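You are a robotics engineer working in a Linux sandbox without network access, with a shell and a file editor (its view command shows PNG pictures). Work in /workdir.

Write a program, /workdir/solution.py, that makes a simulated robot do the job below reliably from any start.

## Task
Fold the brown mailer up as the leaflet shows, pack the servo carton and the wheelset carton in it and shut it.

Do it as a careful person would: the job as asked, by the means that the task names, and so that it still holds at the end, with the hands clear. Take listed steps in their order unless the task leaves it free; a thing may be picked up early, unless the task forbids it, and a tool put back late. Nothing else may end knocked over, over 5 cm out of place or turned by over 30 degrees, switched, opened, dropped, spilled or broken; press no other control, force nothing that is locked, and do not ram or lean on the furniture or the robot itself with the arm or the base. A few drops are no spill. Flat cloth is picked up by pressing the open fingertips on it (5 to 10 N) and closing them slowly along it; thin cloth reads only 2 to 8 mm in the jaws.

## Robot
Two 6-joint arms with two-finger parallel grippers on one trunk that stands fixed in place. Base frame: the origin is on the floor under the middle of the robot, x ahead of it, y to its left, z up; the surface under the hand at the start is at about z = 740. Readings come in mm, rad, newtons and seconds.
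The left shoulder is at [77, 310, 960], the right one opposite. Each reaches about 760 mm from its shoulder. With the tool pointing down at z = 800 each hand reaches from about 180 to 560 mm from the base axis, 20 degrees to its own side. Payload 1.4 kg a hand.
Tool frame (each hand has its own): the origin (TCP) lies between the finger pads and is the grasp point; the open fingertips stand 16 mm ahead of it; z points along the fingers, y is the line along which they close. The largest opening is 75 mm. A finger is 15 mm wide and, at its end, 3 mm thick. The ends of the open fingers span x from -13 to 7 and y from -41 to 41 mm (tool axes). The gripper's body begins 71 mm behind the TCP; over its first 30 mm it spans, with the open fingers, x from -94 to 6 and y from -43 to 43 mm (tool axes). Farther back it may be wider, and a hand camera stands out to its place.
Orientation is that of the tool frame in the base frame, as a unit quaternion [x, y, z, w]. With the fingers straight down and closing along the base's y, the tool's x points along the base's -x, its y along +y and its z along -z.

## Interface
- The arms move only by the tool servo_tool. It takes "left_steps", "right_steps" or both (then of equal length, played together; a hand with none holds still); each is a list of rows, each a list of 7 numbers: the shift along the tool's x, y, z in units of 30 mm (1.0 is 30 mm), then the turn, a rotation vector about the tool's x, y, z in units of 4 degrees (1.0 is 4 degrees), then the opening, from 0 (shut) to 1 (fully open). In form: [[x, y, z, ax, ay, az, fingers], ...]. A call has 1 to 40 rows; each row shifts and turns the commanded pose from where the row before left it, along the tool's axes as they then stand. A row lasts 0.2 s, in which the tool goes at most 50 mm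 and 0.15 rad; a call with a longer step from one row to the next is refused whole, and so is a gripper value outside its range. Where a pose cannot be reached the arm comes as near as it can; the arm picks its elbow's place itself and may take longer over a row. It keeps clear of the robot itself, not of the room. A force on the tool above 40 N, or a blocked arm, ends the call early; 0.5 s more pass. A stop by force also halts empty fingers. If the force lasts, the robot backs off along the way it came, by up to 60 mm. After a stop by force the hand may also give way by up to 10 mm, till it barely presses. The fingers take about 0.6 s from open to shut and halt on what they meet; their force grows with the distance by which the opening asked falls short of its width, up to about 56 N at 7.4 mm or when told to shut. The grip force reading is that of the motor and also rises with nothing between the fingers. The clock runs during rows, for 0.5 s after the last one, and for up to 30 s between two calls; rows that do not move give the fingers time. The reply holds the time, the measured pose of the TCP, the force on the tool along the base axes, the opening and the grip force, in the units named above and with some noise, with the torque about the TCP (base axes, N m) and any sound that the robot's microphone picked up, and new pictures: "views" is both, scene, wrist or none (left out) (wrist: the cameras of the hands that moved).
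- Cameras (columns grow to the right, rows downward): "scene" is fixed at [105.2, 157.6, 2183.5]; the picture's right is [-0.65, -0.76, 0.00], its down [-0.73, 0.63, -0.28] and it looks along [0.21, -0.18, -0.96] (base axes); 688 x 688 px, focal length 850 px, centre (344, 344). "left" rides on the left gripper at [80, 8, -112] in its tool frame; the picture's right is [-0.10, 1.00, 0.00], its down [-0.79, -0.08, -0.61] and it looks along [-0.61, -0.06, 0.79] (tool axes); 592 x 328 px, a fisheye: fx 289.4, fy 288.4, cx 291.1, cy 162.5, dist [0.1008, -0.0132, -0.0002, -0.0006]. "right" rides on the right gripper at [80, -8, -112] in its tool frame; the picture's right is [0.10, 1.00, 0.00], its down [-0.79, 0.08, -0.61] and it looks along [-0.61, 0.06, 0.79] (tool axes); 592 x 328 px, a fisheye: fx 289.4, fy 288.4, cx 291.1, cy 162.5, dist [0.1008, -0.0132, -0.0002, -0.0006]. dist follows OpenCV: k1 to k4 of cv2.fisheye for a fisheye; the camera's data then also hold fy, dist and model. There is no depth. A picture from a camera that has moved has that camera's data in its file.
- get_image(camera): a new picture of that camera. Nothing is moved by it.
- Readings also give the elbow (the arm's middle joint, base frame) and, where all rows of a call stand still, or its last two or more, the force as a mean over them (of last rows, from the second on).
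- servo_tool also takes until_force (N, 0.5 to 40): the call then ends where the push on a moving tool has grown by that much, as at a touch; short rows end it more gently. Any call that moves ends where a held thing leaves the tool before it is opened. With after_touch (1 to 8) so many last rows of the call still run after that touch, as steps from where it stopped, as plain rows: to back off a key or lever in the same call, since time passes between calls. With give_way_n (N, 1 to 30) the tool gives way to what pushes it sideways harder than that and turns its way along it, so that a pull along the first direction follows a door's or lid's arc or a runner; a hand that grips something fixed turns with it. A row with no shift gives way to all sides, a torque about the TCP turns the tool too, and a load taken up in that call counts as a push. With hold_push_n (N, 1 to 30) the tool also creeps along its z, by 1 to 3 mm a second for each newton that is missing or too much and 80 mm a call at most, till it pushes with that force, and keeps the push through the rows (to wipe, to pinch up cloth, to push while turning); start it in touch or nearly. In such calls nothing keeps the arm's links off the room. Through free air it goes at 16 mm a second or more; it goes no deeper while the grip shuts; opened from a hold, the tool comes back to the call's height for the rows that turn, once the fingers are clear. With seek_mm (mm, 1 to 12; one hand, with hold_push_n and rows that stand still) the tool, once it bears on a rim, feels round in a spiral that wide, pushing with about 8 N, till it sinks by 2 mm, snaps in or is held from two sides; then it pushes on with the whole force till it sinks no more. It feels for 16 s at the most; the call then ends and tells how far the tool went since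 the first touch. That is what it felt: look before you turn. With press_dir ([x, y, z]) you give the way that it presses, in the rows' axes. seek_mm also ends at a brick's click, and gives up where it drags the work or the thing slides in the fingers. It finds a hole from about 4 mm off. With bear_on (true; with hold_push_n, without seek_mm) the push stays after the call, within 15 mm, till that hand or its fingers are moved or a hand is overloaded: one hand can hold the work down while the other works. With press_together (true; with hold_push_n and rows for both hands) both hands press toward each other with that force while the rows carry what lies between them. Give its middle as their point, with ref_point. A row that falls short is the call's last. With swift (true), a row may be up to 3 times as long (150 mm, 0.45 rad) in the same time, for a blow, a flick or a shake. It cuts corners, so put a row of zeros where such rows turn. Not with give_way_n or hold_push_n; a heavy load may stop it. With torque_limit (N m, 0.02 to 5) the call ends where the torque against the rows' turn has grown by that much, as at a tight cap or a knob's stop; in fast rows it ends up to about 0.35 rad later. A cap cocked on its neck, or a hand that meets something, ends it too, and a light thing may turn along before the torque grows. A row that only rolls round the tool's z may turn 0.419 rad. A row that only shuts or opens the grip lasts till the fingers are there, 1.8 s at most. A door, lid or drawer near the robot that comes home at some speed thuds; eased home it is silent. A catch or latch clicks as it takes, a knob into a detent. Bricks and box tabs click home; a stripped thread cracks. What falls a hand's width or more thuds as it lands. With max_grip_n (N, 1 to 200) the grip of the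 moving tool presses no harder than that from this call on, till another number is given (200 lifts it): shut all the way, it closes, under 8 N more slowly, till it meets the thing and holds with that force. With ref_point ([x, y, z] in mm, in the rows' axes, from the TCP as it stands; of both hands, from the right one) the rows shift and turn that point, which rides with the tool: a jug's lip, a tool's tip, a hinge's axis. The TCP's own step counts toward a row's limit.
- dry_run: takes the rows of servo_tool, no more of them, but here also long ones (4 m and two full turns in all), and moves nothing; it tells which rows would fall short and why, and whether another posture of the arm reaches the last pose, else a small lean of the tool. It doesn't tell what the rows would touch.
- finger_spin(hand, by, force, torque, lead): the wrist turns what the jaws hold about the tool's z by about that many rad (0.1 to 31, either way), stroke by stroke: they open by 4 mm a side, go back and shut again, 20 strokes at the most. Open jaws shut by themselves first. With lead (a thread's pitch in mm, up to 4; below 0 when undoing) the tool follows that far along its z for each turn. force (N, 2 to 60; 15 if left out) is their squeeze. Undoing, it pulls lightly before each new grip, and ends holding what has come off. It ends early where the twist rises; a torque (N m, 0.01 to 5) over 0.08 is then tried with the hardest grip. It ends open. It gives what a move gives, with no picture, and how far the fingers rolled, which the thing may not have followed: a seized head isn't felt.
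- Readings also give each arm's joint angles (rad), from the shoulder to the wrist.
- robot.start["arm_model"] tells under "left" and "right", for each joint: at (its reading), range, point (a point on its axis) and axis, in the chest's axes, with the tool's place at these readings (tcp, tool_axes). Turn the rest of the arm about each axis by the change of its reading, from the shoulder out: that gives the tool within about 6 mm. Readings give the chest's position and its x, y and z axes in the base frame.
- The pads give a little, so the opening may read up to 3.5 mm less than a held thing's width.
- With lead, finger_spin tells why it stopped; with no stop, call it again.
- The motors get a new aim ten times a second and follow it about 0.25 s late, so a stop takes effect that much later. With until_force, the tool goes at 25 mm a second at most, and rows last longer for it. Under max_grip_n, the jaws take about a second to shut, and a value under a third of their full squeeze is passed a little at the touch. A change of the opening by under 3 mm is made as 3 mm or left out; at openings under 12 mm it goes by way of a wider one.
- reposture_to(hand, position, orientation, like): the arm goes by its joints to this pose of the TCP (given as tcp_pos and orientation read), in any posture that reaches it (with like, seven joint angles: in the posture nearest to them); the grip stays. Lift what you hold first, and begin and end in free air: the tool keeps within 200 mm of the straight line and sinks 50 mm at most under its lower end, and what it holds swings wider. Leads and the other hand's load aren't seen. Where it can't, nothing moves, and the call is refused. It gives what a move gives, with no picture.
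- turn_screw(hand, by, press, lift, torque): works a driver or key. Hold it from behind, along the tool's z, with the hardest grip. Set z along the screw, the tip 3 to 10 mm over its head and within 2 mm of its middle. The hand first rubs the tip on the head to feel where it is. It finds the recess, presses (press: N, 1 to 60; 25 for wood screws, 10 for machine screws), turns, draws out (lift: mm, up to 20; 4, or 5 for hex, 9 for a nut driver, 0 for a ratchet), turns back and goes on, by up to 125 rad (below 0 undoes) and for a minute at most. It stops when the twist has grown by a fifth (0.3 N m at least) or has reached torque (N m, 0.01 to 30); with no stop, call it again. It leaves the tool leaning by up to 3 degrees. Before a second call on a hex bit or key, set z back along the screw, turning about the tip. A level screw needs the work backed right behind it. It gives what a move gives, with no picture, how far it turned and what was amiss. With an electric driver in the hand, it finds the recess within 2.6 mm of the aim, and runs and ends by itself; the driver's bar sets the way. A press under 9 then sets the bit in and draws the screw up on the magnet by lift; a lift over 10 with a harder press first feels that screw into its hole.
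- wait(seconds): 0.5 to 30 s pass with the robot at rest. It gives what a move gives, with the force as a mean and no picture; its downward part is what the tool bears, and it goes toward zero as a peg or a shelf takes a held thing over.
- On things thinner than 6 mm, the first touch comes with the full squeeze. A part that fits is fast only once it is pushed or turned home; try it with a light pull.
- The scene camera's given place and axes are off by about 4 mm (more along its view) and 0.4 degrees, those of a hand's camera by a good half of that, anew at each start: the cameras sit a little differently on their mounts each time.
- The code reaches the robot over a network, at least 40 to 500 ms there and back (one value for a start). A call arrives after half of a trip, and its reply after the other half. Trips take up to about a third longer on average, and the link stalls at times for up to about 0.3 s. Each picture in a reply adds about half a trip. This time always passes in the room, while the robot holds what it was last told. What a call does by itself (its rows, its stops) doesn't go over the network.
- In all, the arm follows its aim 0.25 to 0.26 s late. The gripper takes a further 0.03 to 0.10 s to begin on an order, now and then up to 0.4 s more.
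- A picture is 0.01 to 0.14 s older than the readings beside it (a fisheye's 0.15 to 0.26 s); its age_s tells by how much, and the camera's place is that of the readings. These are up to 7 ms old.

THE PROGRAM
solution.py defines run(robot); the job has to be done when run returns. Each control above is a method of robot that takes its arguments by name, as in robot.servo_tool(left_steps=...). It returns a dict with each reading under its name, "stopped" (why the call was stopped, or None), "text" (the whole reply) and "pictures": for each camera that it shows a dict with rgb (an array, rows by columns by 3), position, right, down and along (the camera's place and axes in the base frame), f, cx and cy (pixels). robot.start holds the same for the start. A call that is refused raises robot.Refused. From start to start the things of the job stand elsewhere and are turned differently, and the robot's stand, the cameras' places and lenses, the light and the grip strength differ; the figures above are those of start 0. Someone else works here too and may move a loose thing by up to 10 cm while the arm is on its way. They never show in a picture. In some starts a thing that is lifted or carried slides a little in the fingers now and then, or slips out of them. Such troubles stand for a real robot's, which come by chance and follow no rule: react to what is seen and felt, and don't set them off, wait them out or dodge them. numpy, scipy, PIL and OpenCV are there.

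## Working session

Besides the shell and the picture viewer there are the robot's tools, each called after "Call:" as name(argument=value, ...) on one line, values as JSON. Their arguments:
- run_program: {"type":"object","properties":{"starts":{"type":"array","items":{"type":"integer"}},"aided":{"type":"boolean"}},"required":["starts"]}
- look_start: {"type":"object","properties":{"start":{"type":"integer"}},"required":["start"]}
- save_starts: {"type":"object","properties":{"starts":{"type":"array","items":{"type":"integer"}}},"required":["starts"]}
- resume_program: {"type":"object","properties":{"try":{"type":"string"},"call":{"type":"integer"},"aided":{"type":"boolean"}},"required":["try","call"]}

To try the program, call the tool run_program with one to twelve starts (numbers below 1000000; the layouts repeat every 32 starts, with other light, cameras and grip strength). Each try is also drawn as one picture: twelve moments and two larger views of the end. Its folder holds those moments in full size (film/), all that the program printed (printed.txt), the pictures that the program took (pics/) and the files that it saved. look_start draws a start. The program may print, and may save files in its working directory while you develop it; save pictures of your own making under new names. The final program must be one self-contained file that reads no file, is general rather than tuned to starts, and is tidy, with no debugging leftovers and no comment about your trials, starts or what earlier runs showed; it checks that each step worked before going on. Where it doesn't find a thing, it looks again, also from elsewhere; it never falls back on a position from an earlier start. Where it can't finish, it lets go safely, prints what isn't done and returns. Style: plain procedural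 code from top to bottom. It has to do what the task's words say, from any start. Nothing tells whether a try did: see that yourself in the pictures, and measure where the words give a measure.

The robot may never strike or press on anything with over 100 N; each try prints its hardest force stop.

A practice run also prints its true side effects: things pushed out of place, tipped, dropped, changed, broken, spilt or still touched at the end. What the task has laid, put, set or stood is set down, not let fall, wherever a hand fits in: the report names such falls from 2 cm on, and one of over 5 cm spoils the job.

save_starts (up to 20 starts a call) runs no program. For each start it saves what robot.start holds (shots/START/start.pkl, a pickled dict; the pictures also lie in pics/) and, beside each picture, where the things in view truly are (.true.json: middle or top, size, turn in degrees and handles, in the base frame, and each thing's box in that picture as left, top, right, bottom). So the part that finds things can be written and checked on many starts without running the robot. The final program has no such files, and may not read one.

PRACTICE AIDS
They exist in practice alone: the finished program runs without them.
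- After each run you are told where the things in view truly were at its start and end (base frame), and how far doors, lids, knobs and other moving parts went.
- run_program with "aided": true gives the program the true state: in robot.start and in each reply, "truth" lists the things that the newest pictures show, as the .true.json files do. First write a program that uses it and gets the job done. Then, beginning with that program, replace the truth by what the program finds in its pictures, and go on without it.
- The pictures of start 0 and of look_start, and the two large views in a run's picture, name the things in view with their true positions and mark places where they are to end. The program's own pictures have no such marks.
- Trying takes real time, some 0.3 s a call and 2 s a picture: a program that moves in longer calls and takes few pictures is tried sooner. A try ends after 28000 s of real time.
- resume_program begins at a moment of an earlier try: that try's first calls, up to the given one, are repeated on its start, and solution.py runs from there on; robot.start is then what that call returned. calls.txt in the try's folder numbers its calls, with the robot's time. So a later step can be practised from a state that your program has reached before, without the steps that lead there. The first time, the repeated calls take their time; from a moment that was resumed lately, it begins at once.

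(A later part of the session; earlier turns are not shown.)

```bash
cd /workdir && ls && wc -l *.py && cat core.py
```

```text
__pycache__
an.py
cal0.pkl
cal0.py
cal1.py
caps.npy
col.py
core.py
core_v1.py
dev.py
exp.py
fing.py
fitc.py
fits.py
fr.py
geo0.py
ik1.py
k2.py
kin.py
mock.py
nt.sh
off.py
pics
plan.py
runs
selfc.py
sheet.py
shots
sight.py
sol028.py
sol030.py
sol032.py
sol033.py
sol034.py
solution.py
spheres.npy
start0
steps.py
steps028.py
steps036.py
steps_v1.py
stiff.py
t.py
t2.py
t3.py
tab.py
tab2.py
top.py
top2.py
v
vis0.py
     8 an.py
    19 cal0.py
    39 cal1.py
    80 col.py
   450 core.py
   406 core_v1.py
    70 dev.py
    50 exp.py
    18 fing.py
    24 fitc.py
    33 fits.py
    24 fr.py
    28 geo0.py
     9 ik1.py
    45 k2.py
    26 kin.py
    17 mock.py
    41 off.py
    51 plan.py
    17 selfc.py
    22 sheet.py
    72 sight.py
    28 sol028.py
    29 sol030.py
    30 sol032.py
    39 sol033.py
    53 sol034.py
    29 solution.py
   336 steps.py
   308 steps028.py
   340 steps036.py
   209 steps_v1.py
    22 stiff.py
    13 t.py
     5 t2.py
    20 t3.py
    13 tab.py
    12 tab2.py
    12 top.py
    11 top2.py
    92 vis0.py
  3150 total
import re

import cv2
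import numpy as np
from scipy.ndimage import map_coordinates
from scipy.spatial.transform import Rotation

# ---------------------------------------------------------------- geometry

TABLE = 740.0
SIDE = {'left': 1, 'right': -1}
OTHER = {'left': 'right', 'right': 'left'}
DOWN = np.diag([-1.0, 1.0, -1.0])
EYE = np.eye(3)


def vec(*values):
    return np.array(values, float)


def turn(v):
    """Rotation matrix of a rotation vector."""
    return cv2.Rodrigues(np.asarray(v, float))[0]


def unturn(R):
    """Rotation vector of a rotation matrix."""
    return Rotation.from_matrix(R).as_rotvec()


def rx(degrees):
    return turn([np.radians(degrees), 0, 0])


def ry(degrees):
    return turn([0, np.radians(degrees), 0])


def rz(degrees):
    return turn([0, 0, np.radians(degrees)])


def wrap(degrees, period=360):
    return (degrees + period / 2) % period - period / 2


# ---------------------------------------------------------------- arm model

JOINTS = [0, 1, 3, 4, 5, 6]
FRICTION = vec(5.5, 22, 14.5, 11, 11.5, 10) / 1000   # rad that a joint trails its aim
STIFFNESS = vec(80, 80, 80, 10, 10, 10)             # N m / rad
BACKLASH = vec(2.5, 1, 0, 1, 1, 1.5) / 1000
TIP = vec(0, 0, 16)
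# joint zeros (6), shift and tilt of the arm's foot (5), shift and turn of its camera (6)
SPREAD = np.r_[.008, .02, .02, .04, .04, .05, 2, 2, 2, .003, .003, 2, 2, 2, .003, .003, .003]

ARM = {}
STATE = {}


def set_up(robot):
    """Takes over the arms' models and their present posture."""
    STATE.clear()
    STATE.update(robot=robot, reply=robot.start, views=[], scene_fix=np.zeros(6))
    for hand in SIDE:
        model = robot.start['arm_model'][hand]
        chest = vec(0, 0, round(robot.start['chest position'][2]))
        axes = np.array(model['axis'])[JOINTS]
        q = np.array(model['at'])[JOINTS]
        ARM[hand] = arm = dict(
            at=q, limits=np.array(model['range'])[JOINTS], points=np.array(model['point'])[JOINTS] + chest,
            axes=axes / np.linalg.norm(axes, axis=1)[:, None], tcp=model['tcp'] + chest,
            tool=Rotation.from_matrix(np.transpose(model['tool_axes'])).as_matrix(),
            errors=np.zeros(len(SPREAD)), goal=q, aim=q, sense=np.zeros(6), trim=np.zeros(6), grip=1.0,
            push=np.zeros(3))
        p, R = nominal_pose(hand, q)
        place, axes = camera_of(robot.start['pictures'][hand])
        arm['camera'] = R.T @ (place - p), R.T @ axes


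def nominal_pose(hand, q, jacobian=False):
    """Pose of the TCP as the robot reckons it from its joints."""
    arm = ARM[hand]
    R, p, axes, points = EYE, np.zeros(3), [], []
    for axis, point, angle in zip(arm['axes'], arm['points'], q - arm['at']):
        axes.append(R @ axis)
        points.append(R @ point + p)
        R = R @ turn(axis * angle)
        p = points[-1] - R @ point
    tcp = R @ arm['tcp'] + p
    if jacobian:
        return tcp, R @ arm['tool'], np.array(axes), np.array(points)
    return tcp, R @ arm['tool']


def true_pose(hand, q, errors=None):
    """Place of the fingertips' middle and the tool's axes, with the arm's measured errors."""
    e = ARM[hand]['errors'] if errors is None else errors
    p, R = nominal_pose(hand, q + e[:6])
    foot, tilt = ARM[hand]['points'][0], turn([e[9], e[10], 0])
    return foot + e[6:9] + tilt @ (p + R @ TIP - foot), tilt @ R


def true_camera(hand, q, errors=None):
    e = ARM[hand]['errors'] if errors is None else errors
    p, R = true_pose(hand, q, e)
    place, axes = ARM[hand]['camera']
    return p + R @ (place - TIP + e[11:14]), R @ turn(e[14:17]) @ axes


def solve_joints(hand, p, R, q=None, rounds=60):
    """Joints that bring the fingertips to a pose, and how far they miss it; the place counts most."""
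    arm = ARM[hand]
    if q is None:
        foot = arm['points'][0]
        q = vec(arm['axes'][0, 2] * np.arctan2(p[1] - foot[1], p[0] - foot[0]), .6, 1.5, .6, np.pi / 2, 0)
    low, high = arm['limits'][:, 0] + .04, arm['limits'][:, 1] - .04
    weight = vec(1, 1, 1, 60, 60, 60)
    for _ in range(rounds):
        now, axes_now = true_pose(hand, q)
        miss = np.r_[p - now, unturn(R @ axes_now.T)] * weight
        if np.linalg.norm(miss) < .03:
            break
        _, _, axes, points = nominal_pose(hand, q + arm['errors'][:6], True)
        J = np.vstack([np.cross(axes, now - points).T, axes.T]) * weight[:, None]
        step = np.linalg.solve(J.T @ J + 9 * np.eye(6), J.T @ miss)
        J = J * ~((q <= low) & (step < 0) | (q >= high) & (step > 0))
        step = np.linalg.solve(J.T @ J + 9 * np.eye(6), J.T @ miss)
        if np.abs(step).max() < 1e-4:
            break
        q = np.clip(q + step * min(1, .4 / np.abs(step).max()), low, high)
    return q, np.linalg.norm(miss)


def joints(hand, reply=None):
    """The joints' readings, less the gears' play."""
    reply = reply or STATE['reply']
    return np.array(reply[hand + '_joint angles'])[JOINTS] - BACKLASH * ARM[hand]['sense']


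def tip(hand):
    return true_pose(hand, joints(hand))[0]


def goal(hand):
    return true_pose(hand, ARM[hand]['goal'])


# ---------------------------------------------------------------- motion

def trace(hand, waypoints, speed=120):
    """Goals, one a row, along straight lines through (place, axes[, opening[, push]]) waypoints."""
    arm, path = ARM[hand], []
    q, grip0, push0 = arm['goal'], arm['grip'], arm['push']
    p0, R0 = goal(hand)
    for p1, R1, *more in waypoints:
        grip1 = more[0] if more else grip0
        push1 = np.array(more[1], float) if more[1:] else np.zeros(3)
        w = unturn(R1 @ R0.T)
        way = max(np.linalg.norm(p1 - p0), 5 * np.linalg.norm(push1 - push0), 15 * abs(grip1 - grip0))
        n = int(np.ceil(max(way * 5 / speed, np.linalg.norm(w) / min(.11, speed / 700), 1)))
        for k in np.arange(1, n + 1) / n:
            q, miss = solve_joints(hand, p0 + (p1 - p0) * k, turn(w * k) @ R0, q)
            STATE['miss'] = max(STATE.get('miss', 0), miss)
            path.append((q, grip0 + (grip1 - grip0) * k, push0 + (push1 - push0) * k))
        p0, R0, grip0, push0 = p1, R1, grip1, push1
    return path


def swing(hand, p, R, grip=None):
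    """Goals, one a row, straight through joint space to a pose."""
    q0, (q1, miss) = ARM[hand]['goal'], solve_joints(hand, p, R)
    STATE['miss'] = max(STATE.get('miss', 0), miss)
    n = int(np.abs((q1 - q0) / vec(.07, .07, .08, .11, .11, .13)).max()) + 1
    return [(q0 + (q1 - q0) * k / n, ARM[hand]['grip'] if grip is None else grip, np.zeros(3)) for k in range(1, n + 1)]


def stay(hand):
    return [(ARM[hand]['goal'], ARM[hand]['grip'], ARM[hand]['push'])]


def rows_for(hand, path):
    """Turns goals into rows, leading each joint by what its friction and the push make it trail."""
    arm, rows = ARM[hand], []
    for q, grip, push in path:
        arm['sense'] = np.clip(arm['sense'] + (q - arm['goal']) / .002, -1, 1)
        arm['trim'] = arm['trim'] * np.exp(-np.abs(q - arm['goal']) / .1)
        p, R, axes, points = nominal_pose(hand, q, True)
        bend = np.cross(axes, p + R @ TIP - points) @ push / 1000 / STIFFNESS
        aim = q + arm['sense'] * (FRICTION * .9 + BACKLASH) + arm['trim'] + bend
        aim = np.clip(aim, arm['limits'][:, 0] + .005, arm['limits'][:, 1] - .005)
        for n in range(1, 30):
            poses = [nominal_pose(hand, arm['aim'] + (aim - arm['aim']) * k / n) for k in range(n + 1)]
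            steps = [np.r_[a[1].T @ (b[0] - a[0]) / 30, np.degrees(unturn(a[1].T @ b[1])) / 4, np.clip(grip, 0, 1)]
                     for a, b in zip(poses, poses[1:])]
            if all(np.linalg.norm(s[:3]) < 1.62 and np.linalg.norm(s[3:6]) < 2.1 for s in steps):
                break
        rows.append([s.tolist() for s in steps])
        arm.update(goal=q, aim=aim, grip=grip, push=push)
    return rows


def play(paths, rest=1, views='none', **options):
    """Runs the hands' paths together."""
    count = max(len(path) for path in paths.values())
    groups = {hand: rows_for(hand, path + (count - len(path)) * path[-1:]) for hand, path in paths.items()}
    rows, goals = {hand: [] for hand in paths}, []
    for k in range(count):
        longest = max(len(group[k]) for group in groups.values())
        goals += [k] * longest
        for hand, group in groups.items():
            rows[hand] += group[k] + [[0.0] * 6 + group[k][0][6:]] * (longest - len(group[k]))
    for hand in rows:
        rows[hand] += [[0.0] * 6 + rows[hand][-1][6:]] * rest
    total = len(rows[hand])
    for k in range(0, total, 40):
        steps = {hand + '_steps': r[k:k + 40] for hand, r in rows.items()}
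        reply = STATE['reply'] = STATE['robot'].servo_tool(views=views if k + 40 >= total else 'none', **steps, **options)
        stop = re.search(r'row (\d+) \((left|right) hand', reply['stopped'] or '')
        if stop:
            hand, done = stop[2], goals[min(k + int(stop[1]), len(goals) - 1)]
            q = np.array(reply[hand + '_joint angles'])[JOINTS]
            ARM[hand].update(goal=q, aim=q, trim=np.zeros(6), push=np.zeros(3))
            if 'left the tool' in reply['stopped'] and len(paths) == 1:
                return play({hand: paths[hand][done:]}, rest, views, **options)
            break
    return reply


def move(hand, *waypoints, speed=120, **options):
    return play({hand: trace(hand, waypoints, speed)}, **options)


def press(hand, newtons):
    """Bears straight down with a hand that has just touched."""
    ARM[hand].update(goal=joints(hand), sense=np.zeros(6), trim=np.zeros(6))
    return move(hand, (*goal(hand), ARM[hand]['grip'], (0, 0, -newtons)), rest=0)


def settle(*hands, within=1.0, tries=3):
    """Corrects what the joints still miss of their goals, in free air."""
    for _ in range(tries):
        off = [hand for hand in hands if np.linalg.norm(tip(hand) - goal(hand)[0]) > within]
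        if not off:
            return
        for hand in off:
            arm = ARM[hand]
            miss = arm['goal'] - joints(hand)
            moving = np.abs(miss) > vec(1.1, 1.1, 1.5, 2.5, 2.5, 6) / 1000
            onward = np.sign(miss) * arm['sense'] > .5
            arm['trim'] = np.clip(arm['trim'] + miss * moving * np.where(onward, 1, .7), -.03, .03)
            arm['sense'] = np.where(moving, np.sign(miss), arm['sense'])
        play({hand: stay(hand) for hand in off})


# ---------------------------------------------------------------- cameras

def camera_of(picture):
    axes = np.transpose([picture['right'], picture['down'], picture['along']])
    return np.array(picture['position'], float), Rotation.from_matrix(axes).as_matrix()


def project(picture, camera, points):
    X = (points - camera[0]) @ camera[1]
    if 'dist' not in picture:
        return vec(picture['cx'], picture['cy']) + picture['f'] * X[..., :2] / X[..., 2:]
    r = np.hypot(X[..., :1], X[..., 1:2]) + 1e-9
    t = np.minimum(np.arctan2(r, X[..., 2:]), 1.6)
    bent = t * np.polyval(np.r_[picture['dist'][::-1], 1], t * t)
    return vec(picture['cx'], picture['cy']) + vec(picture['f'], picture['fy']) * X[..., :2] * bent / r


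def colours(picture):
    """Redness, blueness and brightness, as logarithms."""
    f = picture['rgb'].astype('f4') + 3
    layers = np.log(f[..., 0] / f[..., 1]), np.log(f[..., 2] / f[..., 1]), np.log(f.mean(-1))
    return [cv2.GaussianBlur(layer, (0, 0), .7) for layer in layers]


def arc(x, y, radius, start, end, count):
    return [(x + radius * np.cos(a), y + radius * np.sin(a)) for a in np.radians(np.linspace(start, end, count))]


def mirrored(half):
    """Outline (along, across) from its right half, given as (across, along)."""
    return np.array([(u, -v) for v, u in half] + [(u, v) for v, u in half[::-1]], float)


# The mailer's frame: x from the middle of its base to the lid, y to the left.
OUTLINE = mirrored(arc(0, -119.2, 11, 90, 0, 5) + [
    (85, -119.2), (85, -117.5), (110, -116), (135.4, -101), (135.4, -60), (132, -56), (153.5, -55.6),
    (153.5, -51.6), (160, -51.6), (223.8, -48.7), (223.8, -38), (226, -36), (226, -21), (223.8, -19),
    (223.8, 19), (226, 21), (226, 36), (223.8, 38), (223.8, 48.7), (160, 51.6), (153.5, 51.6), (153.5, 55.6),
    (132, 56), (135.4, 60), (135.4, 101), (110, 116), (85, 117.5), (78, 121), (91, 124), (105.7, 133),
    (121, 148.5), (133.6, 166.5), (133.6, 198.3), (77.5, 218.3), (77.5, 224), (72.8, 224)] + arc(52.8, 263.4, 20, 0, 90, 5))


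def both_sides(name, parent, hinge, outline):
    """A panel of the left side, from (along, across) corners, and its mirror image."""
    return {f'{hand} {name}': (parent.format(hand), vec(0, s * hinge, 1.5), vec(0, s, 0), np.array(outline[::s]) * [1, s])
            for hand, s in SIDE.items()}


def across(parent, hinge, outline):
    """A panel whose crease runs from left to right, from the (across, along) corners of its right half."""
    return parent, vec(hinge, 0, 1.5), vec(np.sign(hinge), 0, 0), mirrored(outline)


# Each panel: what it hangs on, a point of that crease, the way it points when flat, and its outline.
PANELS = {
    'base': (None, None, None, mirrored([(88, -54), (88, 54)])),
    'front wall': across('base', -54, arc(0, -119.2, 11, 90, 0, 4) + [(85, -119.2), (85, -54)]),
    'back wall': across('base', 54, [(85, 54), (85, 119)]),
    'lid': across('back wall', 119, [(77, 119), (77, 223.5)]),
    'tuck flap': across('lid', 223.5, [(72.8, 223.5)] + arc(52.8, 263.4, 20, 0, 90, 4)),
    **both_sides('front ear', 'front wall', 85, [(-117.5, 85), (-57, 85), (-60, 135.4), (-101, 135.4), (-116, 110)]),
    **both_sides('back ear', 'back wall', 85, [(57, 85), (117.5, 85), (116, 110), (101, 135.4), (60, 135.4)]),
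    **both_sides('outer wall', 'base', 88, [(-55.5, 88), (55.5, 88), (55.5, 153.3), (-55.5, 153.3)]),
    **both_sides('wall top', '{} outer wall', 153.3, [(-51.6, 153.3), (51.6, 153.3), (51.6, 160), (-51.6, 160)]),
    **both_sides('inner wall', '{} wall top', 160, [(-51.6, 160), (51.6, 160), (48.7, 224.4), (-48.7, 224.4)]),
    **both_sides('lid wing', 'lid', 77, [(121, 77), (218.3, 77), (198.3, 133.6), (166.5, 133.6), (148.5, 121), (133, 105.7),
                                         (124, 91)])}


def fold_up(folds):
    """For each panel, the turn and shift that take it from the flat blank to these crease angles."""
    placed = {'base': (EYE, np.zeros(3))}
    for name, (parent, hinge, outward, _) in list(PANELS.items())[1:]:
        R0, t0 = placed[parent]
        R = turn(vec(outward[1], -outward[0], 0) * np.radians(folds.get(name, 0)))
        placed[name] = R0 @ R, R0 @ (hinge - R @ hinge) + t0
    return placed


def edge_samples(polygon, step=4.0, gap=2.5):
    """Points along a polygon's sides and the outward normals there."""
    points, normals = [], []
    for a, b in zip(polygon, np.roll(polygon, -1, 0)):
        length = np.linalg.norm(b - a)
        if length >= 7:
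            t = (b - a) / length
            for s in np.linspace(gap, length - gap, max(int(length / step), 1)):
                points.append([*(a + t * s), 2.5])
                normals.append([t[1], -t[0], 0])
    return np.array(points), np.array(normals)


RIM, RIM_NORMAL = edge_samples(OUTLINE)


def find_edges(layers, uv, normal, reach):
    """Along each normal, the offset in pixels at which card gives way to table, and whether it does."""
    s = np.arange(-reach - 4, reach + 4.01, .5)
    at = uv[:, None] + normal[:, None] * s[None, :, None]
    red, light = (map_coordinates(layers[k], [at[..., 1], at[..., 0]], order=1, cval=np.nan) for k in (0, 2))
    drop = cv2.filter2D(np.nan_to_num(red), -1, np.r_[np.ones(6), 0, -np.ones(6)][None])
    best = drop[:, 8:-8].argmax(1) + 8
    window = np.arange(len(uv))[:, None], best[:, None] + np.arange(-7, 8)
    red_near, light_near = red[window], light[window]
    inner, outer = red_near[:, :3].mean(1), red_near[:, -3:].mean(1)
    share = np.clip((red_near[:, 2:-2] - outer[:, None]) / (inner - outer + 1e-6)[:, None], -.2, 1.2)
    found = (np.isfinite(red).all(1) & (inner - outer > .15)
             & (np.abs(light_near[:, :3].mean(1) - light_near[:, -3:].mean(1)) < .6))
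    return np.where(found, s[best] + (share.sum(1) - 5.5) / 2, 0), found


def shifted(camera, change):
    """A camera pose after a shift and a turn about the frame's origin."""
    R = turn(change[3:])
    return R @ camera[0] + change[:3], R @ camera[1]


def fit_camera(picture, camera, reaches, planar=False):
    """The camera's pose in the flat blank's frame, its information matrix and the count of fitting points."""
    layers = colours(picture)
    stiff = np.diag([1e-3] * 3 + [50] * 3) + planar * np.diag([0, 0, 1e6, 1e12, 1e12, 0])
    for reach in reaches:
        uv = project(picture, camera, RIM)
        along = project(picture, camera, RIM + np.cross([0, 0, 1], RIM_NORMAL)) - uv
        normal = along[:, ::-1] * [1, -1] / (np.linalg.norm(along, axis=1)[:, None] + 1e-9)
        normal *= np.sign(((project(picture, camera, RIM + RIM_NORMAL) - uv) * normal).sum(1))[:, None]
        offset, found = find_edges(layers, uv, normal, reach)
        J = np.stack([((project(picture, shifted(camera, d), RIM) - uv) * normal).sum(1) / d.sum()
                      for d in np.diag([.1] * 3 + [1e-3] * 3)], 1)
        change = np.zeros(6)
        for scale in reach / vec(1, 2, 3, 4, 5, 5):
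            weight = found / (1 + ((offset - J @ change) / scale) ** 2) ** 2
            information = J.T @ (J * weight[:, None])
            change = np.linalg.solve(information + stiff, J.T @ (weight * offset))
        camera = shifted(camera, change)
    return camera, information, int((found & (np.abs(offset - J @ change) < 1.5)).sum())


def frame(pose):
    """Origin and axes of a thing that lies on the table at (x, y, degrees)."""
    return vec(pose[0], pose[1], TABLE), rz(pose[2])


def seen_from(pose, camera):
    origin, axes = frame(pose)
    return axes.T @ (camera[0] - origin), axes.T @ camera[1]


def scene_camera(picture, fix=None):
    fix = STATE['scene_fix'] if fix is None else fix
    place, axes = camera_of(picture)
    return place + fix[:3], turn(fix[3:]) @ axes


def add_view(name, picture, pose, placing):
    """Keeps a picture of the flat blank for the calibration, if the outline fits in it."""
    q = None if name == 'scene' else joints(name)
    camera = scene_camera(picture) if q is None else true_camera(name, q)
    reaches = (12, 8, 4, 3, 3) if q is None else (40, 30, 25, 15, 8, 4, 3, 3)
    camera, information, count = fit_camera(picture, seen_from(pose, camera), reaches)
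    if count > 110:
        spread = np.linalg.inv(information + 1e-6 * np.eye(6)) + np.diag([.5] * 3 + [.002] * 3) ** 2
        STATE['views'].append(dict(name=name, q=q, picture=picture if q is None else None, camera=camera, placing=placing,
                                   root=np.linalg.cholesky(np.linalg.inv(spread)).T))
    return count


def calibrate(poses):
    """Fits the arms' errors, the scene camera's and the blank's poses to all views; gives the poses."""
    n = len(SPREAD)
    spread = np.r_[SPREAD, SPREAD, 4, 4, 8, .007, .007, .007, np.tile([100, 100, 30], len(poses))]
    centre = np.r_[np.zeros(2 * n + 6), np.ravel(poses)]
    x = np.r_[ARM['left']['errors'], ARM['right']['errors'], STATE['scene_fix'], np.ravel(poses)]
    own = {'left': np.arange(n), 'right': n + np.arange(n), 'scene': 2 * n + np.arange(6)}

    def misfit(view, values):
        errors, pose = values[:-3], values[-3:]
        camera = scene_camera(view['picture'], errors) if view['q'] is None else true_camera(view['name'], view['q'], errors)
        place, axes = seen_from(pose, camera)
        R = axes @ view['camera'][1].T
        return view['root'] @ np.r_[place - R @ view['camera'][0], unturn(R)]

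    for step in range(6):
        H, g = np.eye(len(x)), (centre - x) / spread
        for view in STATE['views']:
            used = np.r_[own[view['name']], 2 * n + 6 + 3 * view['placing'] + np.arange(3)]
            r = misfit(view, x[used])
            J = np.stack([(misfit(view, x[used] + d) - r) * 1e3 for d in np.diag(spread[used] / 1e3)], 1)
            view['misfit'] = np.linalg.norm(r)
            weight = 1 / (1 + (view['misfit'] / 5) ** 2) if step > 1 else 1
            H[np.ix_(used, used)] += weight * J.T @ J
            g[used] -= weight * J.T @ r
        x = x + spread * np.linalg.solve(H, g)
    ARM['left']['errors'], ARM['right']['errors'], STATE['scene_fix'] = x[:n], x[n:2 * n], x[2 * n:2 * n + 6]
    return list(x[2 * n + 6:].reshape(-1, 3))
```

```bash
cd /workdir && cat steps.py
```

```text
from sight import *
from dev import say

CARD = 3.0


class Stop(Exception):
    pass


def at(hand, ahead, out, up):
    """A place in the mailer's frame; out runs to the hand's own side."""
    origin, axes = frame(STATE['pose'])
    return origin + axes @ vec(ahead, SIDE[hand] * out, up)


def attitude(hand, tilt, lean, twist):
    """Tool axes: leant to the camera's side, tilted outward, and twisted so that the camera swings outward."""
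    s = SIDE[hand]
    return rz(STATE['pose'][2] - s * twist) @ rx(-s * tilt) @ ry(-lean) @ DOWN


def way(hand, place, angles, grip=0.0, finger=0, push=(0, 0, 0)):
    """A waypoint for the outer (1) or inner (-1) fingertip, or for their middle (0)."""
    R = attitude(hand, *angles)
    p = at(hand, *place) - R[:, 1] * SIDE[hand] * finger * 37.5 * grip
    return p, R, grip, at(hand, *push) - at(hand, 0, 0, 0)


def where(hand, finger=0):
    """A fingertip's place as (ahead, out, up)."""
    origin, axes = frame(STATE['pose'])
    p, R = true_pose(hand, joints(hand))
    p = p + R[:, 1] * SIDE[hand] * finger * STATE['reply'][hand + '_width'] / 2
    return axes.T @ (p - origin) * vec(1, SIDE[hand], 1)


def park(*hands):
    play({hand: swing(hand, vec(280, 430 * SIDE[hand], 930), DOWN, 1) for hand in hands})


def unload(hand):
    """Takes the weight off a fingertip that has just touched down."""
    arm, q = ARM[hand], joints(hand)
    p, R = true_pose(hand, q)
    rise = solve_joints(hand, p + [0, 0, 1], R, q)[0] - q
    arm.update(goal=q, sense=.7 * np.clip(rise / .001, -1, 1), trim=np.zeros(6), push=np.zeros(3))
    play({hand: stay(hand)}, rest=0)


def note(tag, hand=None, finger=0):
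    rb = STATE['robot']
    miss = STATE.pop('miss', 0)
    more = ()
    if hand:
        F = frame(STATE['pose'])[1].T @ STATE['reply'][hand + '_contact_force'] * vec(1, SIDE[hand], 1)
        more = hand[0], where(hand, finger), 'f', __import__('dev').force(hand)
    if STATE['reply'].get('pictures') and hasattr(rb, 'fresh'):
        more += (rb.pose(), '' if rb.watch else rb.angles())
    say(rb.n, round(STATE['reply']['t']), tag, *more, *(('MISS', miss) if miss > .5 else ()))


def look(tag=''):
    rb = STATE['robot']
    STATE['reply'] = {**STATE['reply'], 'pictures': rb.get_image(camera='scene')['pictures']}
    STATE['pose'] = rb.pose()
    note(tag)
    return STATE['reply']['pictures']['scene']


def survey():
    """Pictures of the flat blank from several postures of each arm give the arms' true geometry."""
    pose = STATE['pose']
    add_view('scene', STATE['reply']['pictures']['scene'], pose, 0)
    for hand, s in SIDE.items():
        for yaw, head, tilt, d in ((-40, 0, 0, 260), (-130, -40, 25, 230), (-20, -130, 35, 220), (60, -40, 30, 230), (-70, 30, 35, 240)):
            R = rz(head * s) @ ry(-tilt) @ rz((yaw - head) * s) @ DOWN
            p = vec(min(pose[0] + 20, 430), pose[1] + 20 * s, TABLE + d - 130) + R @ vec(-30, 0, 0)
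            play({hand: swing(hand, p, R)}, rest=2, views='wrist')
            note(add_view(hand, STATE['reply']['pictures'][hand], pose, 0))
        park(hand)
    STATE['pose'] = calibrate([pose])[0]
    say('cal', STATE['pose'], [round(float(v['misfit']), 1) for v in STATE['views']])


def release(*hands):
    """Ends the hands' pushes where their fingertips have got to, and lifts them."""
    for hand in hands:
        ARM[hand].update(goal=joints(hand), trim=np.zeros(6))
    play({hand: trace(hand, [goal(hand), (goal(hand)[0] + [0, 0, 40], goal(hand)[1])]) for hand in hands})


def drag(target):
    """Slides the flat blank toward a pose under a fingertip of each hand."""
    start, down = STATE['pose'], vec(0, 0, -5)
    angle = wrap(target[2] - start[2])
    angle = np.clip(1.4 * angle + np.clip(3 * angle, -9, 9), -60, 60)
    axes = {hand: rz(-50 * s) @ ry(-30) @ DOWN for hand, s in SIDE.items()}
    spots = {hand: [vec(*(start + (target - start) * k)[:2], TABLE + 4) + rz(angle * (k - .5)) @ vec(-10, 85 * s, 0)
                    for k in np.linspace(0, 1, 6)] for hand, s in SIDE.items()}
    if min(tip(hand)[2] for hand in SIDE) > TABLE + 100:
        play({hand: swing(hand, spots[hand][0] + [0, 0, 60], axes[hand], 0) for hand in SIDE}, rest=0)
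    play({hand: trace(hand, [(spots[hand][0] + [0, 0, 18], axes[hand])]) for hand in SIDE}, rest=0)
    play({hand: trace(hand, [(spots[hand][0], axes[hand])], 40) for hand in SIDE}, rest=0)
    play({hand: trace(hand, [(spots[hand][0], axes[hand], 0, down)]) for hand in SIDE}, rest=0)
    for hand in SIDE: note('down', hand)
    shift = {hand: tip(hand) - spots[hand][0] for hand in SIDE}
    rows = int(max(np.linalg.norm(spots[hand][1] - spots[hand][0]) for hand in SIDE) / 14) + 1
    paths = {hand: [] for hand in SIDE}
    for hand in SIDE:
        for a, b in zip(spots[hand], spots[hand][1:]):
            pull = 3 * (b - a) / (np.linalg.norm(b - a) + .5)
            paths[hand] += [(solve_joints(hand, a + (b - a) * k / rows, axes[hand], ARM[hand]['goal'])[0], 0, down + pull)
                            for k in range(1, rows + 1)]
    play(paths)
    for _ in range(2):
        short = {hand: (spots[hand][-1] + shift[hand] - tip(hand)) * [1, 1, 0] for hand in SIDE}
        say('short', *short.values())
        if max(np.linalg.norm(v) for v in short.values()) < 4:
            break
        play({hand: trace(hand, [(goal(hand)[0] + np.clip(short[hand], -20, 20), axes[hand], 0, ARM[hand]['push'])], 60)
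              for hand in SIDE})
    release(*SIDE)


def hold(hand, ahead, out, angles, grip, newtons):
    """Pins the card to the table with the fingertips; spread, they also keep it from turning."""
    move(hand, way(hand, (ahead, out, 22), angles, grip), rest=0)
    move(hand, way(hand, (ahead, out, 4), angles, grip), speed=40, rest=0)
    move(hand, way(hand, (ahead, out, 4), angles, grip, push=(0, 0, -newtons)), speed=80)
    note('hold', hand)


def on_arc(hand, crease, degrees, radius, angles, across=0, along=0, grip=0.0, finger=0, off=4):
    """A waypoint behind a panel that stands at an angle, pushing across it and along it toward its crease."""
    point, flat, up = np.array(crease, float)
    c, s = np.cos(np.radians(degrees)), np.sin(np.radians(degrees))
    radial, normal = c * flat + s * up, c * up - s * flat
    return way(hand, point + radius * radial - off * normal, angles, grip, finger, across * normal - along * radial)


def polar(hand, crease, finger=0):
    point, flat, up = np.array(crease, float)
    d = where(hand, finger) - point
    return np.degrees(np.arctan2(d @ up, d @ flat)), np.hypot(d @ up, d @ flat)


def expect(folds):
    STATE.setdefault('folds', {}).update(folds)


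def peel(hand, crease, radius, twist, preload, stages):
    """Lifts a flat edge by the friction of one pad, far enough to leave it raised; tells whether the pad held."""
    point, flat, up = np.array(crease, float)
    grip, edge = .4, point + radius * flat
    move(hand, way(hand, edge + 8 * flat + 16 * up, (12, 0, twist), grip, 1), rest=0)
    move(hand, way(hand, edge + 8 * flat - 3 * up, (12, 0, twist), grip, 1, -5 * up), speed=30)
    low = where(hand, 1)[2] * up
    move(hand, way(hand, edge - flat + low - up, (12, 0, twist), grip, 1, -2 * flat - 5 * up),
         way(hand, edge - flat + low - 2 * up, (12, 0, twist), grip, 1, -preload * flat - 5 * up), speed=40, views='wrist')
    note('edge', hand, 1)
    crease, held = (point + low, flat, up), []
    for stage in stages:
        move(hand, *[on_arc(hand, crease, a, radius - 2, (max(min(12 + a, 22) - a, -14), 0, twist), min(a / 8, 1.2), preload, grip, 1, 0)
                     for a in stage], speed=100, rest=0, views='wrist')
        held.append(polar(hand, crease, 1)[1] > radius - 17)
        note('peel %d polar %.0f %.0f' % (stage[-1], *polar(hand, crease, 1)), hand, 1)
        if not held[-1]:
            break
    a = stage[-1]
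    move(hand, *[on_arc(hand, crease, a - d, radius + r, (max(22 - a + d, -14), 0, twist), 0, 0, grip, 1, 0)
                 for d, r in ((3, 0), (10, 8), (16, 28))], views='wrist')
    note('off', hand, 1)
    return held[0]


def raise_front_half(hand):
    other, pin = OTHER[hand], (25, 8, 90)
    play({other: swing(other, *way(other, (80, -26, 70), pin)[:3]),
          hand: swing(hand, *way(hand, (-128, 26, 70), (12, 0, -90), .4, 1)[:3])}, rest=0)
    hold(other, 80, -26, pin, 0, 14)
    for _ in range(3):
        look('held')
        if peel(hand, ((54, 26, 0), (-1, 0, 0), (0, 0, 1)), 173, -90, 8, ((2, 5, 10, 16, 22, 28), (33, 38, 43))):
            return
    raise Stop('peel')


def fold_front_wall(hand):
    """Gets a fingertip under the raised front wall and bends it far enough over to stay upright."""
    other, pin, low = OTHER[hand], (35, 10, 90), (53, 3, -98)
    crease = (-54, 26, 1.5), (-1, 0, 0), (0, 0, 1)
    move(hand, way(hand, (-145, 26, 30), low), way(hand, (-135, 26, 4), low), rest=0)
    move(hand, way(hand, (-108, 26, 4), low), speed=60, views='wrist')
    note('under', hand)
    release(other)
    move(other, way(other, (10, -26, 50), pin))
    hold(other, 0, -26, pin, 0, 14)
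    move(hand, *[on_arc(hand, crease, a, max(45, 58 - a / 5), (min(53, 75 - a / 3.2), 3, -98), 4 + 2 * (a > 140), 1)
                 for a in (25, 40, 55, 70, 85, 100, 115, 130, 146)], speed=70, views='wrist')
    note('push polar %.0f %.0f' % polar(hand, crease), hand)
    STATE['robot'].wait(seconds=8)
    move(hand, *[on_arc(hand, crease, a, 48, (35, 0, -90)) for a in (120, 100, 70)], way(hand, (-100, 26, 80), (35, 0, -90)), views='wrist')
    expect({'front wall': 82})
    note('folded', hand)


def fold_back_wall(hand):
    """Pins the far side flap with the other hand and bends the back wall over by its lid."""
    other, pin, low = OTHER[hand], (0, 39, 9), (52, 10, 74)
    crease = (54, -32, 1.5), (1, 0, 0), (0, 0, 1)
    move(other, way(other, (-110, 120, 100), (15, 20, -45), .75), way(other, (-22, 197, 70), pin, .65), rest=0)
    hold(other, -22, 197, pin, .65, 14)
    release(hand)
    move(hand, way(hand, (150, -32, 90), (35, 10, 85)), way(hand, (305, -32, 70), low), speed=200, rest=0)
    look('behind')
    move(hand, way(hand, (300, -32, 5), low), way(hand, (250, -32, 5), low), speed=80, views='wrist')
    note('under', hand)
    path = [on_arc(hand, crease, a, np.interp(a, (60, 130), (192, 150)), np.array(low) + np.clip((a - 70) / 70, 0, 1) * vec(-14, 0, 14), 1.3 + (a > 140))
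            for a in (10, 25, 40, 55, 70, 85, 100, 115, 130, 140, 148)]
    for part in (path[:3], path[3:6], path[6:]):
        move(hand, *part, views='wrist')
        note('push polar %.0f %.0f' % polar(hand, crease), hand)
    note('holder', other)
    STATE['robot'].wait(seconds=8)
    move(hand, *[on_arc(hand, crease, a, 152, (45, 10, 80)) for a in (130, 110, 90, 70)], views='wrist')
    expect({'back wall': 80, 'lid': 5})
    note('folded', hand)
    release(other)


def on_front_wall(hand, out, twist, lean, up=46, grip=0.0, push=0, slant=8):
    return way(hand, (-53.5 - up * .14 * slant / 8, out, up), (-slant * np.sign(twist), lean, twist), grip, 0, (0, 0, -push))


def pinch(hand, out, twist, lean):
    """Takes the standing front wall by its faces."""
    move(hand, on_front_wall(hand, out, twist, lean, 90, .5), speed=200, rest=0)
    move(hand, on_front_wall(hand, out, twist, lean, 46, .5), rest=0)
    settle(hand)
    move(hand, on_front_wall(hand, out, twist, lean), rest=5, views='wrist', max_grip_n=30)
    note('pinched %.1f' % STATE['reply'][hand + '_width'], hand)
    STATE['pinch'] = out, twist, lean
    if STATE['reply'][hand + '_width'] < 1 and hasattr(STATE['robot'], 'fresh'):
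        raise Stop('pinch')


def unpinch(hand):
    ARM[hand].update(goal=joints(hand), trim=np.zeros(6))
    move(hand, (*goal(hand), 0), (*goal(hand), .5), rest=2)
    move(hand, on_front_wall(hand, *STATE['pinch'], 100, .5), rest=0)


def carry(hand, target):
    """Slides the mailer to a pose by its front wall."""
    start, path = STATE['pose'], []
    for k in np.linspace(0, 1, 5)[1:]:
        STATE['pose'] = start + k * (target - start)
        path.append(on_front_wall(hand, *STATE['pinch']))
    move(hand, *path, speed=90)
    settle(hand)


def aside(hand):
    move(hand, way(hand, (-70, 200, 130), (30, 15, 20)), speed=250, rest=0)


def fold_ears(hand):
    """Swings both ears of the hand's side in."""
    for ahead, radius, first, last in ((-54, 38, (48, 11, -16), (48, 11, -16)), (58, 33, (50, -8, 0), (60, -2, -38))):
        crease = (ahead, 85, 22), (0, 1, 0), (-np.sign(ahead), 0, 0)
        angles = {a: np.array(first) + a / 140 * (np.array(last) - first) for a in range(0, 141, 20)}
        move(hand, on_arc(hand, crease, 0, 85, first, off=18), speed=160, rest=0)
        move(hand, on_arc(hand, crease, 0, radius + 2, first, off=18), rest=0)
        move(hand, *[on_arc(hand, crease, a, radius, angles[a], 2, off=6) for a in range(20, 141, 20)], speed=60, rest=10, views='wrist')
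        note('ear polar %.0f %.0f' % polar(hand, crease), hand)
        move(hand, *[on_arc(hand, crease, a, radius, angles[a], off=6) for a in (100, 60)],
             way(hand, (ahead * .6, 170, 40), angles[60]), views='wrist')
        expect({hand + (' front ear' if ahead < 0 else ' back ear'): 80})
        note('ear done', hand)


def nudge_back_wall(hand):
    """Pushes the lid from behind, at its wing, till the back wall stands upright again."""
    angles = (58, 12, -3)
    inside, outside = (((54, out, 1.5), (1, 0, 0), (0, 0, 1)) for out in (117, 170))
    move(hand, on_arc(hand, outside, 48, 123, angles), on_arc(hand, inside, 48, 123, angles), speed=160, rest=0)
    move(hand, *[on_arc(hand, inside, a, 123, angles, .5) for a in (65, 80, 98)], speed=80, views='wrist')
    note('nudged', hand)
    move(hand, on_arc(hand, inside, 78, 123, angles), speed=30, rest=0)
    move(hand, on_arc(hand, outside, 74, 123, angles), views='wrist')
    note('nudge done', hand)


def on_back_ear(hand, wall, out, grip=0.0, back=0, push=0):
    c, s = np.cos(np.radians(wall)), np.sin(np.radians(wall))
    r, l = 14 + back * .8, 32 + back * .3
    return way(hand, (54 + r * c - l * s, out, 1.5 + r * s + l * c), (0, wall - 47, 0), grip, 0, (0, 0, -push))


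def hold_back_ear(hand):
    move(hand, on_back_ear(hand, 78, 89, .5, 90), speed=160, rest=0)
    move(hand, on_back_ear(hand, 78, 89, .45), rest=0)
    settle(hand)
    move(hand, on_back_ear(hand, 78, 88), rest=5, views='wrist', max_grip_n=30)
    note('ear pinched %.1f' % STATE['reply'][hand + '_width'], hand)
    move(hand, on_back_ear(hand, 89, 84), on_back_ear(hand, 89, 84, push=4), speed=50, views='wrist')
    note('ear held', hand)


def straddle(hand, outer, inner, lean, push=0, down=0):
    """A waypoint with the outer and the inner fingertip at two places (out, up) in the middle of the side wall."""
    d = vec(*outer) - inner
    return way(hand, (0, *outer), (np.degrees(np.arctan2(-d[1], d[0])), lean, 0), np.linalg.norm(d) / 75, 1, (0, -push, -down))


def fold_side(hand):
    """Stands the outer wall up, rolls the inner wall over the ears and squeezes it home."""
    crease, low = ((0, 88, 1.5), (0, 1, 0), (0, 0, 1)), (53, 10, 0)
    move(hand, way(hand, (0, 235, 50), (12, 0, 0), .4, 1), speed=200, rest=0)
    peel(hand, ((0, 88, 0), (0, 1, 0), (0, 0, 1)), 136, 0, 5.5, ((2, 5, 10, 16, 22, 28),))
    move(hand, way(hand, (0, 250, 25), low), way(hand, (0, 240, 5), low), rest=0)
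    move(hand, way(hand, (0, 200, 5), low), speed=80, views='wrist')
    note('under', hand)
    for stage in ((15, 30, 45, 60), (75, 88)):
        move(hand, *[on_arc(hand, crease, a, 105, low, 1.5) for a in stage], speed=90, views='wrist')
        note('up polar %.0f %.0f' % polar(hand, crease), hand)
    expect({hand + ' outer wall': 90, hand + ' wall top': 90, hand + ' inner wall': 90, hand + ' front ear': 90, hand + ' back ear': 90})
    for stage in ((((103, 60), (70, 114), 15, 2), ((92, 52), (50, 102), 24, 3)), (((91, 56), (45, 80), 33, 3, 2),),
                  (((91, 56), (68, 76), 33, 2, 4),), (((91, 54), (69, 69), 33, 2, 12),), (((91, 48), (70, 58), 33, 2, 14),),
                  (((91, 30), (73, 32), 33, 2, 12),), (((91, 10), (76, 10), 33, 2, 12),), (((91, 6), (80, 6), 33, 1, 12),)):
        move(hand, *[straddle(hand, *s) for s in stage], speed=50, views='wrist', max_grip_n=200)
        note('roll %.0f %.0f' % (STATE['reply'][hand + '_width'], STATE['reply'][hand + '_grip_force']), hand, 1)
    move(hand, way(hand, (0, 85, 14), (0, 33, 0), .4), rest=2)
    move(hand, way(hand, (-10, 85, 90), (0, 33, 0), .4), views='wrist')
    note('side done', hand)
```

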